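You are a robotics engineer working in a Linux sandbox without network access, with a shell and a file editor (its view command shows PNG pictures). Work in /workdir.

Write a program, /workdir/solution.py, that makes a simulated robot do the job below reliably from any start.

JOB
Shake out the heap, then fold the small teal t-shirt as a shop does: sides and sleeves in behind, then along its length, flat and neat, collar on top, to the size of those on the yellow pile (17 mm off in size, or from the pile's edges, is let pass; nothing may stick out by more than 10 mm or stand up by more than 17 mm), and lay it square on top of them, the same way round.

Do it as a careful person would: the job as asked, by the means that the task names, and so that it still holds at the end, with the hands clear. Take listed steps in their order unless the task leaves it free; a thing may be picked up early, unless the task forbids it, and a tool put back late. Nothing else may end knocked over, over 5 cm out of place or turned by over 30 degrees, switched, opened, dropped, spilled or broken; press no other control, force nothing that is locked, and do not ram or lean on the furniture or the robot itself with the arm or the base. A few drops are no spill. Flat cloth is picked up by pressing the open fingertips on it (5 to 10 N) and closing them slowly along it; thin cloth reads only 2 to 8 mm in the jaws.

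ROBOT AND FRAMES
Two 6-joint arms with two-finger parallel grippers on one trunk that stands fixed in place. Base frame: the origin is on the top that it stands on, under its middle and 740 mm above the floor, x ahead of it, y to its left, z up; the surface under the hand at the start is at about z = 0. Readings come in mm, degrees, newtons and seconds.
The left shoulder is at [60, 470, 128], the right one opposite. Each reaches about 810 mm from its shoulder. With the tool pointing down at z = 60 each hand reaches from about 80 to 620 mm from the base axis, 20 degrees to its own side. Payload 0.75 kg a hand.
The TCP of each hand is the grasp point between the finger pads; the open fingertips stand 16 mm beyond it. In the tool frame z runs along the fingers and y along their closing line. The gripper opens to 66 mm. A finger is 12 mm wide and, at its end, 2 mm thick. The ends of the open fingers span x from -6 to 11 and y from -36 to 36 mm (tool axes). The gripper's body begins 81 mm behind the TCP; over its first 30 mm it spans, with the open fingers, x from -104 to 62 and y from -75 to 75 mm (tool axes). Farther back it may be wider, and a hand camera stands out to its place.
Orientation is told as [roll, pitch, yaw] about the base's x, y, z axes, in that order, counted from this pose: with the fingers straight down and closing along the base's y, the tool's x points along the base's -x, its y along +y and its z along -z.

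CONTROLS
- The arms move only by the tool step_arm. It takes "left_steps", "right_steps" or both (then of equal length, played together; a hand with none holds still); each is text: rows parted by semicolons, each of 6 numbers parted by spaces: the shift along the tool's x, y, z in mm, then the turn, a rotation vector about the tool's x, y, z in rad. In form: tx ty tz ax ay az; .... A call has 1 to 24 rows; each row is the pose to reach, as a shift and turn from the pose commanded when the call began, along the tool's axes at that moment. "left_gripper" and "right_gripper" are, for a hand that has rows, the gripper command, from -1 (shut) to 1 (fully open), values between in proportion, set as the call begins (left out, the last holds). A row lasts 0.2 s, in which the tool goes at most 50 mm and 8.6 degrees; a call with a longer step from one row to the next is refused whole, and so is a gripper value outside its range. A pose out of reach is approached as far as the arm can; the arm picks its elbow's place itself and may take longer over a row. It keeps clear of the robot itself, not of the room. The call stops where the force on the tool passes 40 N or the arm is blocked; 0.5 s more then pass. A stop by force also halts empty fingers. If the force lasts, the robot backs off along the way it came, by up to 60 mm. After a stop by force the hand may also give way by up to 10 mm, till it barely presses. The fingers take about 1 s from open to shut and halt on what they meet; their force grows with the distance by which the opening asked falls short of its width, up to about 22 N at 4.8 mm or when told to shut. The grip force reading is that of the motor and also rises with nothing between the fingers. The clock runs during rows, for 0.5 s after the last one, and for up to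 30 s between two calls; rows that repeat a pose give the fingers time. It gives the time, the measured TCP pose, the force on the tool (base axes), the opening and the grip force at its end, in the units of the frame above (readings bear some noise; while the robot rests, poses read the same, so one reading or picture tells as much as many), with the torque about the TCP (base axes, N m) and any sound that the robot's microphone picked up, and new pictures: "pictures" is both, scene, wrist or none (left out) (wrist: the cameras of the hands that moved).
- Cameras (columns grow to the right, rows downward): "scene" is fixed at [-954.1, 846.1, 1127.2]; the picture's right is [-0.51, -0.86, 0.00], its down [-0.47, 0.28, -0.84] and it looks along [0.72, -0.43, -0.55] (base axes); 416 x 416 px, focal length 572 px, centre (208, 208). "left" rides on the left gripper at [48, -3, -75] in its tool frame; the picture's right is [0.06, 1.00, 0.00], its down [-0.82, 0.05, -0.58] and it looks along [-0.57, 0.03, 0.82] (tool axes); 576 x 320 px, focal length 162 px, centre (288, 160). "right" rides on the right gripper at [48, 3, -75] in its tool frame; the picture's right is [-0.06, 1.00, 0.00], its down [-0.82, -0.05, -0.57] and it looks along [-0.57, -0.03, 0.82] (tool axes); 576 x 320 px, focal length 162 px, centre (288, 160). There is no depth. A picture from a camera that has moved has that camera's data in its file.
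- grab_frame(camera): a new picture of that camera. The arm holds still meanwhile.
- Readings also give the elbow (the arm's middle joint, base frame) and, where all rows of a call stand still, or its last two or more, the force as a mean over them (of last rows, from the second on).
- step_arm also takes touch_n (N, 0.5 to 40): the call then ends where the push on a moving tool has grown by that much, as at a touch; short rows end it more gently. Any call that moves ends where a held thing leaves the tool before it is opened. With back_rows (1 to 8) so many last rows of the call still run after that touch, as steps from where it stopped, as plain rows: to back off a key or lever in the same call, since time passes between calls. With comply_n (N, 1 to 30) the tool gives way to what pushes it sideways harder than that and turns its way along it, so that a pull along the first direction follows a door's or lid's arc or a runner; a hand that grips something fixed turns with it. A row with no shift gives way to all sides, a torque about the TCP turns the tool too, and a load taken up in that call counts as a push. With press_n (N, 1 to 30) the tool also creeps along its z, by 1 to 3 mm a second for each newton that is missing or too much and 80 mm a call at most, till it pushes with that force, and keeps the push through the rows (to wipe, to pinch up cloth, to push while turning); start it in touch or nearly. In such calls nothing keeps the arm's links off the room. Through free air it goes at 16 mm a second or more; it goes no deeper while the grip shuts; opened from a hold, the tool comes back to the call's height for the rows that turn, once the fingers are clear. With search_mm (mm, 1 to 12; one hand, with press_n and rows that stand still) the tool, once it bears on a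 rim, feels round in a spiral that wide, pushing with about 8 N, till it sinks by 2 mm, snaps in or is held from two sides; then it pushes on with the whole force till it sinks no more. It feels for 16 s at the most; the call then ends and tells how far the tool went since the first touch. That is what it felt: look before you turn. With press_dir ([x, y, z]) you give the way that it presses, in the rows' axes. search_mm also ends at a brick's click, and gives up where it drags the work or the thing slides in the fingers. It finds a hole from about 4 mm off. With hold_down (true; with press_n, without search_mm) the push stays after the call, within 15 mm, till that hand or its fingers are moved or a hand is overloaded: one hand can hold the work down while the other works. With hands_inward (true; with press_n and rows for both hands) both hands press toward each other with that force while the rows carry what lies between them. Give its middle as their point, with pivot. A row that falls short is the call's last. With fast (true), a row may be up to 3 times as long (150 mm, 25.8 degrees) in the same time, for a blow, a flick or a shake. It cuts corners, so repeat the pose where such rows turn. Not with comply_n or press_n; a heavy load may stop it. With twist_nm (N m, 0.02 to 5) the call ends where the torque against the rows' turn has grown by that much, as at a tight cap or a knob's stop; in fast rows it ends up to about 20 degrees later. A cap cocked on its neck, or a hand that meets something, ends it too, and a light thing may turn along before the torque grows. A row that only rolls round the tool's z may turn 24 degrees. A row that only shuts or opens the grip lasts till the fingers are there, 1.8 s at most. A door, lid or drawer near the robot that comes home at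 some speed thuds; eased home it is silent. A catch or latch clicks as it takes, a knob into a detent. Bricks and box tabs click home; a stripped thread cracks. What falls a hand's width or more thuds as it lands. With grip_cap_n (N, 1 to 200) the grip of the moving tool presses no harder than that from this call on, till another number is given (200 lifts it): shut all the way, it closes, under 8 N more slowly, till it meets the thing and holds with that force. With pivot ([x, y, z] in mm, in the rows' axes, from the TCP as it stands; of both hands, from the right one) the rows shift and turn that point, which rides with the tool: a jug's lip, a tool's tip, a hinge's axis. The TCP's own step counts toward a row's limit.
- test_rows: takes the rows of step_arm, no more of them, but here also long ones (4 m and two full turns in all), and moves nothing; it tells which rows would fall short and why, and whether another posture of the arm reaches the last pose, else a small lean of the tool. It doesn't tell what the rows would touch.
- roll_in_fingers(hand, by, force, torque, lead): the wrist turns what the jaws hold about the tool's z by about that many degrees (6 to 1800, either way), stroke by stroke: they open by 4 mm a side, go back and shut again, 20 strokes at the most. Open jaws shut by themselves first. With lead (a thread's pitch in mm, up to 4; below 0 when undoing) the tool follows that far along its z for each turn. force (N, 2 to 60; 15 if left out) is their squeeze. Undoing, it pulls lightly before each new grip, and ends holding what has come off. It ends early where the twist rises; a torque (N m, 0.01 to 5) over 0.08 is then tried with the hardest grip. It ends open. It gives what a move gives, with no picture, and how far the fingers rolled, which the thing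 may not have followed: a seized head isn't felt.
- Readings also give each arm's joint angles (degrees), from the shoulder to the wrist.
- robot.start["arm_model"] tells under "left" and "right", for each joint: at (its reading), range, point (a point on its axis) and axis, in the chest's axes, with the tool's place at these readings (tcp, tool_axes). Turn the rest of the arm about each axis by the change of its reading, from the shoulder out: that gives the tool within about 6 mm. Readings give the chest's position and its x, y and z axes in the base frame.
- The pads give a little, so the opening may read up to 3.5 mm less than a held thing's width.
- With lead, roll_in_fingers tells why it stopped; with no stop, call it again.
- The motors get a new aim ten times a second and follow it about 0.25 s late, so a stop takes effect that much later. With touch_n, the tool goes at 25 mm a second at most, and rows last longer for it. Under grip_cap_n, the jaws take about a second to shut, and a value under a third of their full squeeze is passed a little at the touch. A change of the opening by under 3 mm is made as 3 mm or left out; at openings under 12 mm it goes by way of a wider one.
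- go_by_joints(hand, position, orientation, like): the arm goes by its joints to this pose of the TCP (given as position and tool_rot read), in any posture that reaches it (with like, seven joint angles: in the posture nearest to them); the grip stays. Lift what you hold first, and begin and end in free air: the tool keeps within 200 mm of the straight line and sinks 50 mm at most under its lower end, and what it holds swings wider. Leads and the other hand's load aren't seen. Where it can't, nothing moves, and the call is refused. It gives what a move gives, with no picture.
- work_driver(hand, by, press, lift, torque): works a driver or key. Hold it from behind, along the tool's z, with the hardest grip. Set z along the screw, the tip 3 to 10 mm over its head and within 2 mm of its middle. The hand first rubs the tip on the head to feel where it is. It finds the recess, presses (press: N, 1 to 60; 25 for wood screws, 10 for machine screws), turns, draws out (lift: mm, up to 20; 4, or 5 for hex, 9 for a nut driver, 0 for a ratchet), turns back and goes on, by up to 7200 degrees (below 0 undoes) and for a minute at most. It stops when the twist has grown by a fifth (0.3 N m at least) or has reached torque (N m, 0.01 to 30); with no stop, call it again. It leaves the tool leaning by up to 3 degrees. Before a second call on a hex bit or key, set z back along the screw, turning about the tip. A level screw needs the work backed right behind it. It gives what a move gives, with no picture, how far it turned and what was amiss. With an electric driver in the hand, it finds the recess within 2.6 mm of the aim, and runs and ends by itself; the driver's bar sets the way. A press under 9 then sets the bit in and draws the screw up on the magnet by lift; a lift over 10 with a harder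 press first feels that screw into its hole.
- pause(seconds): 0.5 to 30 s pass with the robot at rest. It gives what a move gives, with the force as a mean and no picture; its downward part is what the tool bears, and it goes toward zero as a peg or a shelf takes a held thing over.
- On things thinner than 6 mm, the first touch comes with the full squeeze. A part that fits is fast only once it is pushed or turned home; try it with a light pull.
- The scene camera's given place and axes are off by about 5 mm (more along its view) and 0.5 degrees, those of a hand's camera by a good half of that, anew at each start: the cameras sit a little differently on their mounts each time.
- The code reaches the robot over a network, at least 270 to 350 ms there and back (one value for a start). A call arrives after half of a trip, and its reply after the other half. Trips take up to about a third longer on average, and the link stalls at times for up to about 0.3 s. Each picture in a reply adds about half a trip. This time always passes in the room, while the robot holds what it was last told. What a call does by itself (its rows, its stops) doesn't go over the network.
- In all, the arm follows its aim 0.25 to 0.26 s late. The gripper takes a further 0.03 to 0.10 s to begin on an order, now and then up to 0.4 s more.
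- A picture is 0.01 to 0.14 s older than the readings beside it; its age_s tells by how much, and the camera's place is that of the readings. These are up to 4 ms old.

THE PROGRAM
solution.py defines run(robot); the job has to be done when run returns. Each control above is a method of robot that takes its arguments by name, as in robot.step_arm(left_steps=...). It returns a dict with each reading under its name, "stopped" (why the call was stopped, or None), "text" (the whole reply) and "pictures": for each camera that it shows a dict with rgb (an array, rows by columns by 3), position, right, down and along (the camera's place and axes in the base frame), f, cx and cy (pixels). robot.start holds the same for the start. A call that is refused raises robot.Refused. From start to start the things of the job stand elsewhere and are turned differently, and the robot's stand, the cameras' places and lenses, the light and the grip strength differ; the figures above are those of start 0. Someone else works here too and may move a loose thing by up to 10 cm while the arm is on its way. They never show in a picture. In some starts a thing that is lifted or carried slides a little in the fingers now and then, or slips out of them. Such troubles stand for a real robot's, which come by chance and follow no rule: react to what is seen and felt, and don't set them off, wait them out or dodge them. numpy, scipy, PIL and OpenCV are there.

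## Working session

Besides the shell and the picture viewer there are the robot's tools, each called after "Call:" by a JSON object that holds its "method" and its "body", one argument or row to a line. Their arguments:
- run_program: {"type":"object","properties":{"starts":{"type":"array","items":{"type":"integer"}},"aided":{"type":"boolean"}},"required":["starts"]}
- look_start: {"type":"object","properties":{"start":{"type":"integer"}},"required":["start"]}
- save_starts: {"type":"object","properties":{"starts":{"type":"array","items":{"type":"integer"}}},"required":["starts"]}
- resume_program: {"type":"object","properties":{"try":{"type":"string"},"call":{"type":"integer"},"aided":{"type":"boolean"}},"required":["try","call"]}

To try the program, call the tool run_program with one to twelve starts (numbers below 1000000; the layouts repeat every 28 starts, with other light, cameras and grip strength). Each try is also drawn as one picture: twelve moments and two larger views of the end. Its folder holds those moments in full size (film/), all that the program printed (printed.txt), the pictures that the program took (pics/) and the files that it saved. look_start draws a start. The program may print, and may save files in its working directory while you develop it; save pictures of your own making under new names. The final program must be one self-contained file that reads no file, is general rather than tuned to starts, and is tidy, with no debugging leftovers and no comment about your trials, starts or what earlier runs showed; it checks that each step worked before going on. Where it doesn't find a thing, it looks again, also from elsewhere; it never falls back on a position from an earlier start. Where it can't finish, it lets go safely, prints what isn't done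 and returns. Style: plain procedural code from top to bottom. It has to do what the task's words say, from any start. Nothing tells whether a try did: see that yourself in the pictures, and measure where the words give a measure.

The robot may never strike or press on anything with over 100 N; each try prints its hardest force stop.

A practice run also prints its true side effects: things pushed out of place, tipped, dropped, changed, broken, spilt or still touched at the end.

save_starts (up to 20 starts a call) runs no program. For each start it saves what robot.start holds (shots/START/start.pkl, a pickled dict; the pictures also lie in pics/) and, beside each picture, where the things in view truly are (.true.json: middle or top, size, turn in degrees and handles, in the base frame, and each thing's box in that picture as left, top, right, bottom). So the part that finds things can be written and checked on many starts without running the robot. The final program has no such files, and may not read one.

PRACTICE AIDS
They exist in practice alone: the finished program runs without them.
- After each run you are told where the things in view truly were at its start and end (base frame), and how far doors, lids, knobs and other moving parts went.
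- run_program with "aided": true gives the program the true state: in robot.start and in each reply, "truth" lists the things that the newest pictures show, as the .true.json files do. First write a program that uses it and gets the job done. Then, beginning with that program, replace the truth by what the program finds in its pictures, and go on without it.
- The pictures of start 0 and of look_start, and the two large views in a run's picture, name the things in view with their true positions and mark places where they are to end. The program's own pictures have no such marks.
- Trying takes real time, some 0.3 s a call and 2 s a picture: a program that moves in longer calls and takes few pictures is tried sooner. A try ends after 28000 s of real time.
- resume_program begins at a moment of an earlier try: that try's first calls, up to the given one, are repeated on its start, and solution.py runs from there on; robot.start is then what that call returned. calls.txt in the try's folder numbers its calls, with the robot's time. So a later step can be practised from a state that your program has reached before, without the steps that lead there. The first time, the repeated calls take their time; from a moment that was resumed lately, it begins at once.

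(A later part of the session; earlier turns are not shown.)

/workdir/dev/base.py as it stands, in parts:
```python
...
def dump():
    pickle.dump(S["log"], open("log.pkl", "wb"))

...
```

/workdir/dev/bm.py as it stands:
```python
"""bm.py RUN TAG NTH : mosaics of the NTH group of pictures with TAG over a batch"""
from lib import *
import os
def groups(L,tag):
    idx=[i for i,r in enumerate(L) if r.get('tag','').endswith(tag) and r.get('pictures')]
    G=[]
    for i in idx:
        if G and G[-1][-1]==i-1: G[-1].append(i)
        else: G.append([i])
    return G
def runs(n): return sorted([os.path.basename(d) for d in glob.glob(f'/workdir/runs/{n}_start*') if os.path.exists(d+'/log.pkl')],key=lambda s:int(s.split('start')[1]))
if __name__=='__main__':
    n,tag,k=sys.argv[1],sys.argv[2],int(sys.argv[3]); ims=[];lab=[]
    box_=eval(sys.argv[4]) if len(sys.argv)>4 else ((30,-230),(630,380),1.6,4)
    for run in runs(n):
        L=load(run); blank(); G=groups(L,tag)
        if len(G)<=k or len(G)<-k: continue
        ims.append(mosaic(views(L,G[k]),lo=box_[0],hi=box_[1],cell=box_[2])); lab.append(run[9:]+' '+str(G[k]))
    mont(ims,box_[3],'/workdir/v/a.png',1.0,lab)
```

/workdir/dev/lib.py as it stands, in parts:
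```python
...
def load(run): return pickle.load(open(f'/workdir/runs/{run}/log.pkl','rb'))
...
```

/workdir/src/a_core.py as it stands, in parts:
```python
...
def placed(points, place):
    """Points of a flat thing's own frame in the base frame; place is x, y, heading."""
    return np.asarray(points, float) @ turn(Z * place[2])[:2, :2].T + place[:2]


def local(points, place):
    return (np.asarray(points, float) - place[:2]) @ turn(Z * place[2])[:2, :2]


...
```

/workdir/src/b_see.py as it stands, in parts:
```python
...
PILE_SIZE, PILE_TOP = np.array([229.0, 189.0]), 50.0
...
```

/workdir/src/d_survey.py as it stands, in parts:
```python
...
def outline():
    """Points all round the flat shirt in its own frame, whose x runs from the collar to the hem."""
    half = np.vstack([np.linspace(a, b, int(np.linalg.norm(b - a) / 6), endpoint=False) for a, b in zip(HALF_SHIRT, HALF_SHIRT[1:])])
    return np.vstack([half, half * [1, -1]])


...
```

View /workdir/start0/pics/000_scene.png

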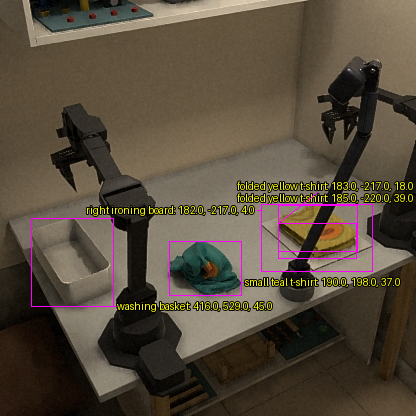

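```bash
cd /workdir && ls runs | tr '\n' ' '; cat runs/018_start1/trace.txt | cut -c1-220 | tail -50; cat dev/seq.py dev/after.py dev/tr.sh dev/ev.py
```

```text
002_start6 004_start0 005_start0 005_start13 005_start2 005_start6 006_start0 007_start0 008_start0 009_start0 009_start1 009_start11 009_start18 009_start2 009_start24 009_start3 009_start4 009_start5 009_start6 009_start7 009_start8 010_start0 011_start0 012_start0 013_start0 014_start0 014_start1 014_start11 014_start18 014_start2 014_start24 014_start3 014_start4 014_start5 014_start6 014_start7 014_start8 015_start0 015_start1 015_start10 015_start13 015_start15 015_start16 015_start19 015_start2 015_start20 015_start24 015_start3 015_start9 016_start1 017_start1 018_start1 [30] let_go t=272.3 real=228 l:[210, 297, 139, 0, -1, 49] F[0, 0, -4] o24.1 g0 r:[167, -55, 129, -2, 0, -6] F[0, 1, -2] o24.1 g0 
[31] survey t=276.5 real=232 l:[148, 224, 299, 0, 0, -70] F[-1, 3, -3] o66.0 g0 r:[153, -42, 295, 3, 0, 78] F[-2, -7, -5] o66.0 g0 
      T [[587, 228, 5], [538, -77, 6], [198, -110, 16], [274, 323, 9]] neck [146.0, 133.0, 2.0] top 24.0 open 1.0
[32] survey t=279.0 real=235 l:[317, 223, 298, 0, 0, -44] F[-5, 4, -5] o66.0 g0 r:[321, -44, 295, 17, 0, 58] F[-5, -7, -4] o66.0 g0 
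      T [[587, 228, 5], [538, -77, 6], [198, -110, 16], [274, 323, 9]] neck [146.0, 133.0, 2.0] top 24.0 open 1.0
[33] survey t=281.4 real=237 l:[488, 224, 296, 17, -1, -29] F[-5, 2, -3] o66.0 g0 r:[492, -45, 296, 42, 0, 37] F[-2, -2, 1] o66.0 g0 
      T [[587, 228, 5], [538, -77, 6], [198, -110, 16], [274, 323, 9]] neck [146.0, 133.0, 2.0] top 24.0 open 1.0
collar 435.8 4.5 6
PTS [[368.5, -200.0], [367.4, 200.0]] [567.6, 74.1, 171.8]
[34] pinch_pair>pinch t=287.5 real=243 l:[231, 325, 129, -7, 19, 57] F[3, -4, 1] o34.1 g0 r:[178, -71, 130, 1, -5, -8] F[0, 0, 1] o34.1 g0 
[35] pinch_pair>pinch t=289.4 real=244 l:[231, 323, 29, -6, 19, 57] F[0, 0, 4] o34.1 g0 r:[179, -72, 27, 1, -5, -8] F[1, 1, 3] o34.1 g0 
[36] pinch_pair>pinch t=290.9 real=247 l:[232, 324, 7, -6, 19, 57] F[0, -1, 2] o34.1 g0 r:[177, -71, 8, 1, -5, -8] F[0, 1, 2] o34.1 g0 
[37] pinch_pair>pinch t=292.4 real=253 l:[233, 325, 4, -6, 19, 58] F[-4, -2, 19] o34.5 g1 r:[177, -71, 3, 1, -5, -8] F[-1, -2, 16] o33.9 g0 
[38] pinch_pair>pinch t=294.4 real=264 l:[247, 324, 4, -6, 19, 57] F[-5, 2, 10] o2.0 g31 r:[189, -72, 4, 1, -5, -8] F[-3, -5, 9] o2.3 g31 
[39] _run_module_as_main t=298.2 real=283 l:[379, 292, 468, 34, -1, 64] F[0, 0, -3] o2.0 g31 r:[325, -106, 465, 46, 0, -20] F[4, 5, 4] o2.3 g31 
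[40] shake t=299.3 real=288 l:[379, 292, 469, 34, -1, 64] F[0, 0, -2] o2.0 g31 r:[325, -106, 466, 47, 0, -20] F[3, 6, 4] o2.3 g31 
[41] shake t=303.0 real=303 l:[380, 291, 473, 35, -1, 64] F[4, -2, 7] o2.0 g31 r:[326, -109, 469, 47, 0, -20] F[4, 5, 6] o2.3 g30 
[42] _run_module_as_main t=305.9 real=314 l:[604, 265, 400, 53, -1, 69] F[-8, 2, -5] o2.0 g31 r:[550, -136, 398, 56, 0, -30] F[-7, -4, -5] o2.3 g31 
      T [[582, 215, 40], [546, -94, 44], [541, -172, 385], [625, 273, 364]] neck [541.0, 64.0, 346.0] top 406.0 open 0.2
[43] _run_module_as_main t=310.6 real=333 l:[226, 317, 14, 0, -1, 55] F[4, -4, -1] o2.0 g31 r:[173, -78, 14, 0, 0, -8] F[0, 0, 2] o2.2 g31 !!gaps 184 7 47 
[44] let_go t=312.2 real=339 l:[225, 317, 13, 0, -1, 55] F[4, -4, -1] o23.9 g0 r:[174, -79, 12, 0, 0, -8] F[0, -1, 1] o24.2 g0 !!gaps 184 7 46 
[45] let_go t=314.1 real=344 l:[214, 321, 138, 0, -1, 54] F[0, -1, -4] o23.9 g0 r:[164, -80, 130, -2, 0, -7] F[1, 3, -4] o24.2 g0 
[46] survey t=318.3 real=347 l:[149, 225, 298, 0, 0, -70] F[-1, 4, -4] o66.0 g0 r:[152, -42, 296, 3, 0, 78] F[-2, -9, -5] o66.0 g0 
      T [[572, 223, 5], [525, -87, 2], [177, -120, 20], [264, 333, 11]] neck [134.0, 126.0, 2.0] top 22.0 open 1.0
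[47] survey t=320.7 real=350 l:[319, 224, 298, 0, -1, -44] F[-4, 4, -4] o66.0 g0 r:[322, -44, 294, 17, 0, 58] F[-4, -8, -4] o66.0 g0 
      T [[572, 223, 5], [525, -87, 2], [177, -120, 20], [264, 333, 11]] neck [134.0, 126.0, 2.0] top 22.0 open 1.0
[48] survey t=323.2 real=353 l:[486, 225, 298, 17, -1, -29] F[-8, 5, -6] o66.0 g0 r:[491, -45, 295, 41, 0, 37] F[-3, -2, 1] o66.0 g0 
      T [[572, 223, 5], [525, -87, 2], [177, -120, 20], [264, 333, 11]] neck [134.0, 126.0, 2.0] top 22.0 open 1.0
collar 433.8 4.6 2
PTS [[379.8, -175.0], [378.0, 175.0]] [553.7, 66.6, 172.1]
[49] pinch_pair>pinch t=329.5 real=358 l:[200, 293, 128, 3, 3, 46] F[3, -3, 2] o34.1 g0 r:[159, -54, 129, 1, -5, -5] F[0, 0, 2] o34.1 g0 
[50] pinch_pair>pinch t=331.4 real=359 l:[201, 291, 30, 4, 3, 46] F[0, 0, 3] o34.1 g0 r:[158, -55, 26, 1, -5, -5] F[0, 1, 3] o34.1 g0 
[51] pinch_pair>pinch t=332.9 real=361 l:[203, 291, 8, 4, 3, 46] F[1, 0, 3] o34.1 g0 r:[157, -56, 8, 0, -5, -5] F[1, 1, 2] o34.1 g0 
[52] pinch_pair>pinch t=334.3 real=366 l:[203, 291, 3, 4, 3, 46] F[-1, 1, 9] o34.1 g0 r:[157, -56, 3, 0, -5, -5] F[0, -2, 15] o34.1 g0 
[53] pinch_pair>pinch t=335.8 real=372 l:[203, 291, 3, 4, 3, 46] F[1, -1, 11] o34.1 g0 r:[157, -56, 3, 0, -5, -5] F[0, 1, 5] o33.9 g0 
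[54] pinch_pair>pinch t=337.9 real=381 l:[217, 289, 3, 4, 3, 46] F[-3, 2, 8] o2.2 g31 r:[167, -57, 4, 1, -5, -5] F[-1, -2, 8] o2.3 g31 
[55] _run_module_as_main t=342.0 real=397 l:[376, 266, 481, 41, -1, 58] F[3, -2, 1] o2.2 g31 r:[329, -80, 474, 52, 0, -16] F[2, 2, 0] o2.3 g31 
[56] shake t=343.1 real=403 l:[377, 266, 482, 41, -1, 58] F[2, -2, 1] o2.2 g31 r:[330, -80, 475, 52, 0, -16] F[2, 3, 1] o2.3 g31 
[57] shake t=346.8 real=418 l:[373, 266, 486, 41, -1, 58] F[3, -3, 9] o2.2 g31 r:[329, -82, 479, 53, 0, -16] F[3, 6, 5] o2.3 g32 
[58] _run_module_as_main t=349.7 real=429 l:[610, 239, 412, 59, -1, 62] F[-8, 2, -6] o2.1 g32 r:[566, -113, 411, 62, 0, -25] F[-7, -4, -6] o2.3 g31 
      T [[615, 197, 42], [569, -105, 57], [579, -148, 350], [621, 273, 347]] neck [547.0, 68.0, 396.0] top 427.0 open 0.2
[59] _run_module_as_main t=355.0 real=447 l:[222, 293, 13, 0, 0, 50] F[3, -5, -2] o2.1 g31 r:[177, -53, 16, 0, 0, -7] F[0, 1, 3] o2.2 g31 
[60] let_go t=356.5 real=452 l:[222, 293, 13, 0, -1, 50] F[3, -2, 0] o24.1 g0 r:[178, -54, 15, 0, 0, -7] F[0, -2, 1] o24.2 g0 
[61] let_go t=358.2 real=454 l:[210, 297, 139, 0, -1, 49] F[0, 0, -4] o24.1 g0 r:[166, -55, 132, -2, 0, -6] F[0, 2, -3] o24.2 g0 
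[62] survey t=362.4 real=458 l:[148, 225, 298, 0, 0, -70] F[-1, 3, -4] o66.0 g0 r:[151, -43, 298, 3, 0, 78] F[-1, -8, -6] o65.8 g0 
      T [[585, 227, 5], [539, -86, 3], [191, -117, 16], [274, 335, 11]] neck [145.0, 130.0, 2.0] top 19.0 open 1.0
[63] survey t=364.9 real=460 l:[317, 224, 299, 0, -1, -44] F[-6, 4, -6] o66.0 g0 r:[321, -46, 297, 17, 0, 58] F[-4, -7, -4] o65.8 g0 
      T [[585, 227, 5], [539, -86, 3], [191, -117, 16], [274, 335, 11]] neck [145.0, 130.0, 2.0] top 19.0 open 1.0
[64] survey t=367.3 real=463 l:[487, 225, 297, 17, -1, -29] F[-8, 4, -6] o66.0 g0 r:[492, -47, 295, 41, 0, 37] F[-5, -6, -2] o65.8 g0 
      T [[585, 227, 5], [539, -86, 3], [191, -117, 16], [274, 335, 11]] neck [145.0, 130.0, 2.0] top 19.0 open 1.0
"""seq.py RUN [lo,hi,cell,cols] : all surveys of one run, then the single pictures"""
import sys
from bm import *
run=sys.argv[1]; L=load(run); blank(); ims=[];lab=[]
lo,hi,cell,cols=eval(sys.argv[2]) if len(sys.argv)>2 else ((90,-130),(620,370),1.3,4)
for G in groups(L,'survey'):
    im=mosaic(views(L,G),lo=lo,hi=hi,cell=cell)
    T=[t for i in G for t in L[i].get('truth') or [] if 'teal' in t['name']]
    if T:
        t=T[-1]
        for p,c in zip(t['own_corners']+[t['neck']],['H0','H1','S2','S3','N']):
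            q=(int((hi[1]-p[1])/cell),int((hi[0]-p[0])/cell)); cv2.circle(im,q,2,(0,255,255),-1); cv2.putText(im,c+':%d'%p[2],q,0,0.35,(0,255,255),1)
    ims.append(im); lab.append(str(G[0])+(' top %d'%t['top_z'] if T else ''))
ims,lab=ims[1:],lab[1:]
H,W=im.shape[:2]
for i,r in enumerate(L):
    if i and r.get('pictures') and not r.get('tag','').endswith('survey') and (len(sys.argv)<4 or any(k in r['tag'] for k in sys.argv[3].split(','))):
        for h,p in r['pictures'].items():
            im=np.clip(bgr(p).astype(float)*1.5,0,255).astype(np.uint8)
            if h!='scene': im=im[:300,288-150:288+150] if 'pile' in r['tag'] else im[:250,288-125:288+125]
            else: im=im[90:330,130:370]
            ims.append(cv2.resize(im,(W,H),interpolation=cv2.INTER_CUBIC)); lab.append(f'{i} {h} '+r['tag'][-20:])
mont(ims,cols,'/workdir/v/a.png',1.0,lab)
"""after.py RUN PREVTAG [lo,hi,cell,cols] : surveys that follow a call whose tag contains PREVTAG"""
import sys
from bm import *
ims=[];lab=[]
lo,hi,cell,cols=eval(sys.argv[3]) if len(sys.argv)>3 else ((80,-150),(620,390),1.4,4)
for run in runs(sys.argv[1]):
    L=load(run); blank()
    for G in groups(L,'survey'):
        if any(k in L[G[0]-1].get('tag','') for k in sys.argv[2].split(',')):
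            im=mosaic(views(L,G),lo=lo,hi=hi,cell=cell)
            T=[t for i in G for t in L[i].get('truth') or [] if 'teal' in t['name']]
            if T:
                t=T[-1]
                for p,c in zip(t['own_corners']+[t['neck']],['H0','H1','S2','S3','N']):
                    q=(int((hi[1]-p[1])/cell),int((hi[0]-p[0])/cell)); cv2.circle(im,q,2,(0,255,255),-1); cv2.putText(im,c+':%d'%p[2],q,0,0.35,(0,255,255),1)
            ims.append(im); lab.append(run[9:]+' @'+str(G[0])+(' top %d'%t['top_z'] if T else ''))
mont(ims[:int(sys.argv[4]) if len(sys.argv)>4 else 24],cols,'/workdir/v/a.png',1.0,lab)
grep -v "^      T" /workdir/runs/$1/trace.txt | sed 's/real=[0-9]* //; s/_run_module_as_main>\?//; s/, /,/g' | cut -c1-${3:-170} | sed -n "${2:-1,200}p"
import sys,re,glob
for f in sorted(glob.glob(f'/workdir/runs/{sys.argv[1]}_start*/trace.txt'),key=lambda s:int(s.split('start')[1].split('/')[0])):
    out=[]; last=''; real=0
    for l in open(f):
        l=l.rstrip()
        m=re.match(r'\[(\d+)\] (\S*) .*real=(\d+)',l)
        if m:
            real=m[3]; parts=m[2].split('>')
            for key,ab in (('open_out','OPEN'),('change_hands','SWAP'),('lay_by_hem','HEM'),('fold_sides','SIDES'),('fold_length','LEN'),('stack','STACK'),('survey','s')):
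                if key in parts:
                    if ab!=last and ab!='s' and not(ab=='HEM' and last=='SWAP'): out.append(f'|{ab}@{m[1]}')
                    last=ab; break
            if 'STOP' in l: out.append(f'STOP@{m[1]}:{parts[-1]}:'+re.sub(r'stopped in row \d+ ','',l.split('STOP ')[1])[:45])
            if 'out of reach' in l: out.append(f'OOR@{m[1]}')
            if '!!' in l: out.append(f'gap@{m[1]}'+l.split('!!gaps')[1][:14])
        elif not l.startswith(('  ','pile [','Trace')) or 'packet' in l:
            l=re.sub(r'\.\d+','',l).replace('length ','L').replace('SETBACK the ','!').replace('print share ','ps').replace(', ',',')
            if l.startswith('print'): l=l.split(' hem')[0].replace('print ','pr')
            out.append(l[:110])
    print(f.split('/')[-2][4:],real+'s',' '.join(out))
```

```bash
cd /workdir && ls shots | tr '\n' ' '; python - <<'E'
import json,glob,numpy as np
exec(open('src/a_core.py').read()); exec(open('src/b_see.py').read()); exec(open('src/c_hands.py').read()); exec(open('src/d_survey.py').read())
rows=[]
for s in range(28):
    T={}
    for f in glob.glob(f'shots/{s}/pics/*.true.json'):
        d=json.load(open(f))
        for t in (d if isinstance(d,list) else d.get('things',d)):
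            T[t['name']]=t
    if s==0: print(T)
    rows.append(T)
import pickle; pickle.dump(rows,open('/tmp/rows.pkl','wb'))
E
```

```text
0 1 10 11 12 13 14 15 16 17 18 19 2 20 21 22 23 24 25 26 27 28 29 3 4 5 6 7 8 9 {'small teal t-shirt': {'name': 'small teal t-shirt', 'centre': [190.0, 198.0, 37.0], 'corners': [[98.0, 127.0, 14.0], [295.0, 186.0, 9.0], [292.0, 262.0, 10.0], [110.0, 229.0, 9.0]], 'top_z': 123.0, 'own_corners': [[197.0, 131.0, 1.0], [188.0, 189.0, 2.0], [297.0, 232.0, 1.0], [116.0, 143.0, 1.0]], 'lies_open': 0.18, 'neck': [213.0, 241.0, 7.0], 'box': [121, 0, 195, 48]}, 'washing basket': {'name': 'washing basket', 'centre': [416.0, 529.0, 45.0], 'size': [300.0, 146.0, 90.0], 'yaw': -178.0, 'tilt': 0, 'foot_top_z': [0.0, 90.0], 'box': [277, 32, 370, 179]}, 'folded yellow t-shirt': {'name': 'folded yellow t-shirt', 'centre': [183.0, -217.0, 18.0], 'size': [189.0, 229.0, 21.0], 'yaw': -92.0, 'tilt': 0, 'foot_top_z': [6.0, 30.0]}, 'right ironing board': {'name': 'right ironing board', 'centre': [182.0, -217.0, 4.0], 'size': [240.0, 280.0, 8.0], 'yaw': -91.0, 'tilt': 0, 'foot_top_z': [0.0, 8.0], 'box': [0, 5, 18, 33]}}
```

```bash
cd /workdir && python - <<'E'
import pickle,numpy as np
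for f in 'a_core b_see c_hands d_survey'.split(): exec(open(f'src/{f}.py').read())
rows=pickle.load(open('/tmp/rows.pkl','rb'))
O=outline()
def sd(pts,place,size):
    d=np.abs(local(pts,place))-np.array(size)/2
    return (np.linalg.norm(np.maximum(d,0),axis=1)+np.minimum(d.max(1),0)).min()
for s,T in enumerate(rows):
    p=T['folded yellow t-shirt']; b=T.get('washing basket')
    pile=np.r_[p['centre'][:2],p['yaw']+90]
    out=[]
    for h in (-12,-20,-26):
        place=np.array([140.,120,h])
        while sd(placed(O,place),pile,PILE_SIZE)<18: place[1]+=2
        out.append((int(place[1]), int(sd(placed(O,place),np.r_[b['centre'][:2],b['yaw']],b['size'][:2])) if b else None))
    print(s,pile,b and (b['centre'][:2],b['size'][:2],b['yaw']),out, [k for k in T if k not in ('small teal t-shirt','washing basket','folded yellow t-shirt','right ironing board')])
E
```

```text
0 [ 183. -217.   -2.] ([416.0, 529.0], [300.0, 146.0], -178.0) [(156, 79), (160, 99), (162, 117)] []
1 [  99. -215.    4.] ([345.0, 474.0], [300.0, 146.0], 177.0) [(164, 23), (166, 42), (166, 61)] []
2 [  94. -221.  -20.] ([337.0, 509.0], [300.0, 146.0], -174.0) [(124, 89), (142, 97), (152, 109)] []
3 [ 197. -223.   -6.] ([337.0, 538.0], [300.0, 146.0], 177.0) [(150, 100), (160, 112), (162, 128)] []
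4 [ 179. -236.   -8.] ([327.0, 503.0], [300.0, 146.0], -173.0) [(136, 71), (146, 88), (150, 106)] []
5 [ 168. -225.  -11.] ([344.0, 456.0], [300.0, 146.0], 180.0) [(146, 20), (156, 33), (162, 47)] []
6 [ 172. -218.  -21.] ([405.0, 506.0], [300.0, 146.0], -165.0) [(156, 26), (174, 38), (184, 52)] []
7 [ 151. -225.    3.] ([349.0, 539.0], [300.0, 146.0], 179.0) [(150, 100), (152, 121), (152, 140)] []
8 [ 149. -245.  -22.] ([325.0, 495.0], [300.0, 146.0], 179.0) [(120, 86), (140, 88), (150, 98)] []
9 [ 126. -251.  -12.] None [(120, None), (122, None), (128, None)] []
10 [ 129. -245.   -7.] ([363.0, 459.0], [300.0, 146.0], -166.0) [(120, 28), (130, 47), (132, 69)] []
11 [ 150. -233.  -15.] ([340.0, 458.0], [300.0, 146.0], 158.0) [(132, 47), (146, 44), (154, 48)] []
12 [ 187. -225.  -18.] ([328.0, 516.0], [300.0, 146.0], 170.0) [(152, 78), (168, 80), (178, 87)] []
13 [ 182. -202.   -6.] ([380.0, 491.0], [300.0, 146.0], -179.0) [(170, 29), (178, 45), (182, 61)] []
14 [ 160. -190.   -3.] ([360.0, 511.0], [300.0, 146.0], 173.0) [(182, 47), (188, 60), (188, 77)] []Traceback (most recent call last):
  File "<stdin>", line 9, in <module>
KeyError: 'folded yellow t-shirt'
```

```bash
cd /workdir && cat dev/fake.py; cat /tmp/dryA.py; cat dev/bm.py | head -40; python -c "
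import numpy as np; print(np.load('dev/piles.npy').round())" | head -30 | tr '\n' ' '
```

```text
"""Kinematic stand-in to catch code errors and bad postures."""
import sys, pickle, numpy as np, os
def capsules(G,h,q,Q):
    ch,b=G['joints'](h,q,Q); s,e,w=ch[0][0],ch[2][0],ch[3][0]
    P=[(p,35) for p in np.linspace(s,e,8)]+[(p,33) for p in np.linspace(e,w,8)]+[(p,38) for p in np.linspace(w,q-Q[:,2]*100,4)]
    P+=[(q+Q@np.array(v),r) for v,r in (((0,52,-95),25),((0,-52,-95),25),((-80,0,-105),28),((45,0,-90),22),((0,25,-45),20),((0,-25,-45),20),((0,0,0),14))]
    return np.array([p for p,_ in P]),np.array([r for _,r in P])
MAST=(np.vstack([np.linspace([0,0,100],[-160,0,570],16),[[0,0,20],[0,0,60],[-110,0,670]]]),np.r_[[18]*16,50,38,60])
def gap(a,b): return (np.linalg.norm(a[0][:,None]-b[0][None],axis=-1)-a[1][:,None]-b[1][None]).min()
def dry(path, start, verbose=True):
    G={}; exec(compile(open(path).read(),path,'exec'),G)
    from scipy.spatial.transform import Rotation as Rot
    class Refused(Exception): pass
    class Fake:
        def __init__(s): s.start=start; s.r=dict(start); s.Refused=Refused
        def step_arm(s,**kw):
            r=s.r=dict(s.r); r['stopped']=None
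            for k in list(r):
                if 'out of reach' in k: del r[k]
            T={}
            for h in G['HANDS']:
                p,R=G['reading'](h,r); T[h]=[(p,R)]
                if h+'_steps' not in kw: continue
                rows=[np.array(x.split(),float) for x in kw[h+'_steps'].split(';')]
                T[h]=[(p+R@v[:3],R@Rot.from_rotvec(v[3:]).as_matrix()) for v in rows]; q,Q=T[h][-1]
                r[h+'_position']=q.round(1).tolist(); r[h+'_tool_rot']=Rot.from_matrix(Q@G['DOWN']).as_euler('xyz',degrees=True).round(2).tolist()
                if h+'_gripper' in kw: r[h+'_opening']=max(3.0,(kw[h+'_gripper']+1)*33)
            W={}
            for i in range(len(rows)):
                C={}
                for h in G['HANDS']:
                    q,Q=T[h][min(i,len(T[h])-1)]; C[h]=c=capsules(G,h,q,Q)
                    ch,b=G['joints'](h,q,Q); d=np.linalg.norm(ch[3][0]-ch[0][0]); off=abs(ch[1][1]@Q[:,2])
                    if d>598 or d<170 or b>124 or (b<17 and off>0.03): W[h+' reach']=(q.round(),round(d),round(b),round(off,2))
                    if gap(c,MAST)<20: W[h+' mast']=(q.round(),round(gap(c,MAST)))
                    if (c[0][:,1]-c[1]).min()<-570: W[h+' wall']=(q.round(),round((c[0][:,1]-c[1]).min()))
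                    if (c[0][8:-1,2]-c[1][8:-1]).min()<3: W[h+' table']=(q.round(),round((c[0][8:-1,2]-c[1][8:-1]).min()))
                if gap(*C.values())<15: W['arms']=(q.round(),round(gap(*C.values())))
            if W: G['say']('   !!',W)
            r['t']+=0.8+0.2*len(rows)
            return r
        def grab_frame(s,**kw): return s.r
        def pause(s,**kw): return s.r
    os.makedirs('/tmp/dry',exist_ok=True); os.chdir('/tmp/dry'); open('trace.txt','w')
    G['run'](Fake())
    if verbose: print('\n'.join(l[:190] for l in open('trace.txt').read().split('\n') if not l.startswith('      T')))
if __name__=='__main__':
    L=pickle.load(open(f'/workdir/runs/{sys.argv[1]}/log.pkl','rb'))
    dry('/workdir/solution.py',L[int(sys.argv[2])],len(sys.argv)<4)
import os
PILE=np.array(eval(os.environ.get("PILE","[185,-220,0]")),float)
def learn_the_room():
    STATE["pile"] = PILE.copy(); STATE["room"]=0
    go({"left": easy_pose("left", [330, 230, 320], Y), "right": PARK["right"]})
HALF=np.array([[0,156],[260,156],[245,170],[305,205],[397,128],[425,50],[411,25]],float)
SH=np.vstack([HALF,HALF[::-1]*[1,-1]])
AX=np.r_[placed([425,0],np.array([130.,160,-12])),168]
SEQ=[box(190,130)+[125,140], placed(box(300,80),np.array([320,100,-46])), placed(np.minimum(SH,[320,999]),np.array([230,70,0])), placed(SH,AX),placed(SH,AX),
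     placed(np.clip(SH,[0,-94],[999,94]),AX), placed(np.clip(SH,[200,-94],[999,94]),AX), placed(box(229,189),PILE), placed(box(229,189),PILE)]
def from_above(views,height=0):
    m=drawn(SEQ.pop(0), TABLE)>0
    return {"shirt":m,"footprint":m,"pile":m,"print":m&False}
def print_faces_robot(m): return True
"""bm.py RUN TAG NTH : mosaics of the NTH group of pictures with TAG over a batch"""
from lib import *
import os
def groups(L,tag):
    idx=[i for i,r in enumerate(L) if r.get('tag','').endswith(tag) and r.get('pictures')]
    G=[]
    for i in idx:
        if G and G[-1][-1]==i-1: G[-1].append(i)
        else: G.append([i])
    return G
def runs(n): return sorted([os.path.basename(d) for d in glob.glob(f'/workdir/runs/{n}_start*') if os.path.exists(d+'/log.pkl')],key=lambda s:int(s.split('start')[1]))
if __name__=='__main__':
    n,tag,k=sys.argv[1],sys.argv[2],int(sys.argv[3]); ims=[];lab=[]
    box_=eval(sys.argv[4]) if len(sys.argv)>4 else ((30,-230),(630,380),1.6,4)
    for run in runs(n):
        L=load(run); blank(); G=groups(L,tag)
        if len(G)<=k or len(G)<-k: continue
        ims.append(mosaic(views(L,G[k]),lo=box_[0],hi=box_[1],cell=box_[2])); lab.append(run[9:]+' '+str(G[k]))
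    mont(ims,box_[3],'/workdir/v/a.png',1.0,lab)
[[ 185. -220.    1.]  [  99. -222.    7.]  [  96. -226.  -17.]  [ 199. -222.   -4.]  [ 180. -235.   -5.]  [ 169. -223.   -9.]  [ 173. -224.  -19.]  [ 151. -231.    6.]  [ 151. -251.  -19.]  [ 128. -250.   -9.]  [ 130. -244.   -5.]  [ 152. -234.  -13.]  [ 189. -228.  -16.]  [ 184. -202.   -3.]  [ 161. -192.   -1.]  [ 115. -235.    5.]  [ 138. -254.   -8.]  [ 174. -232.  -14.]  [ 201. -246.  -11.]  [ 195. -176.    1.]  [ 138. -239.   -8.]  [ 158. -223.  -14.]  [ 152. -230.  -21.]  [  87. -221.   17.]  [ 178. -225.    4.]  [ 167. -223.    8.]  [ 151. -212.    9.]] 
```

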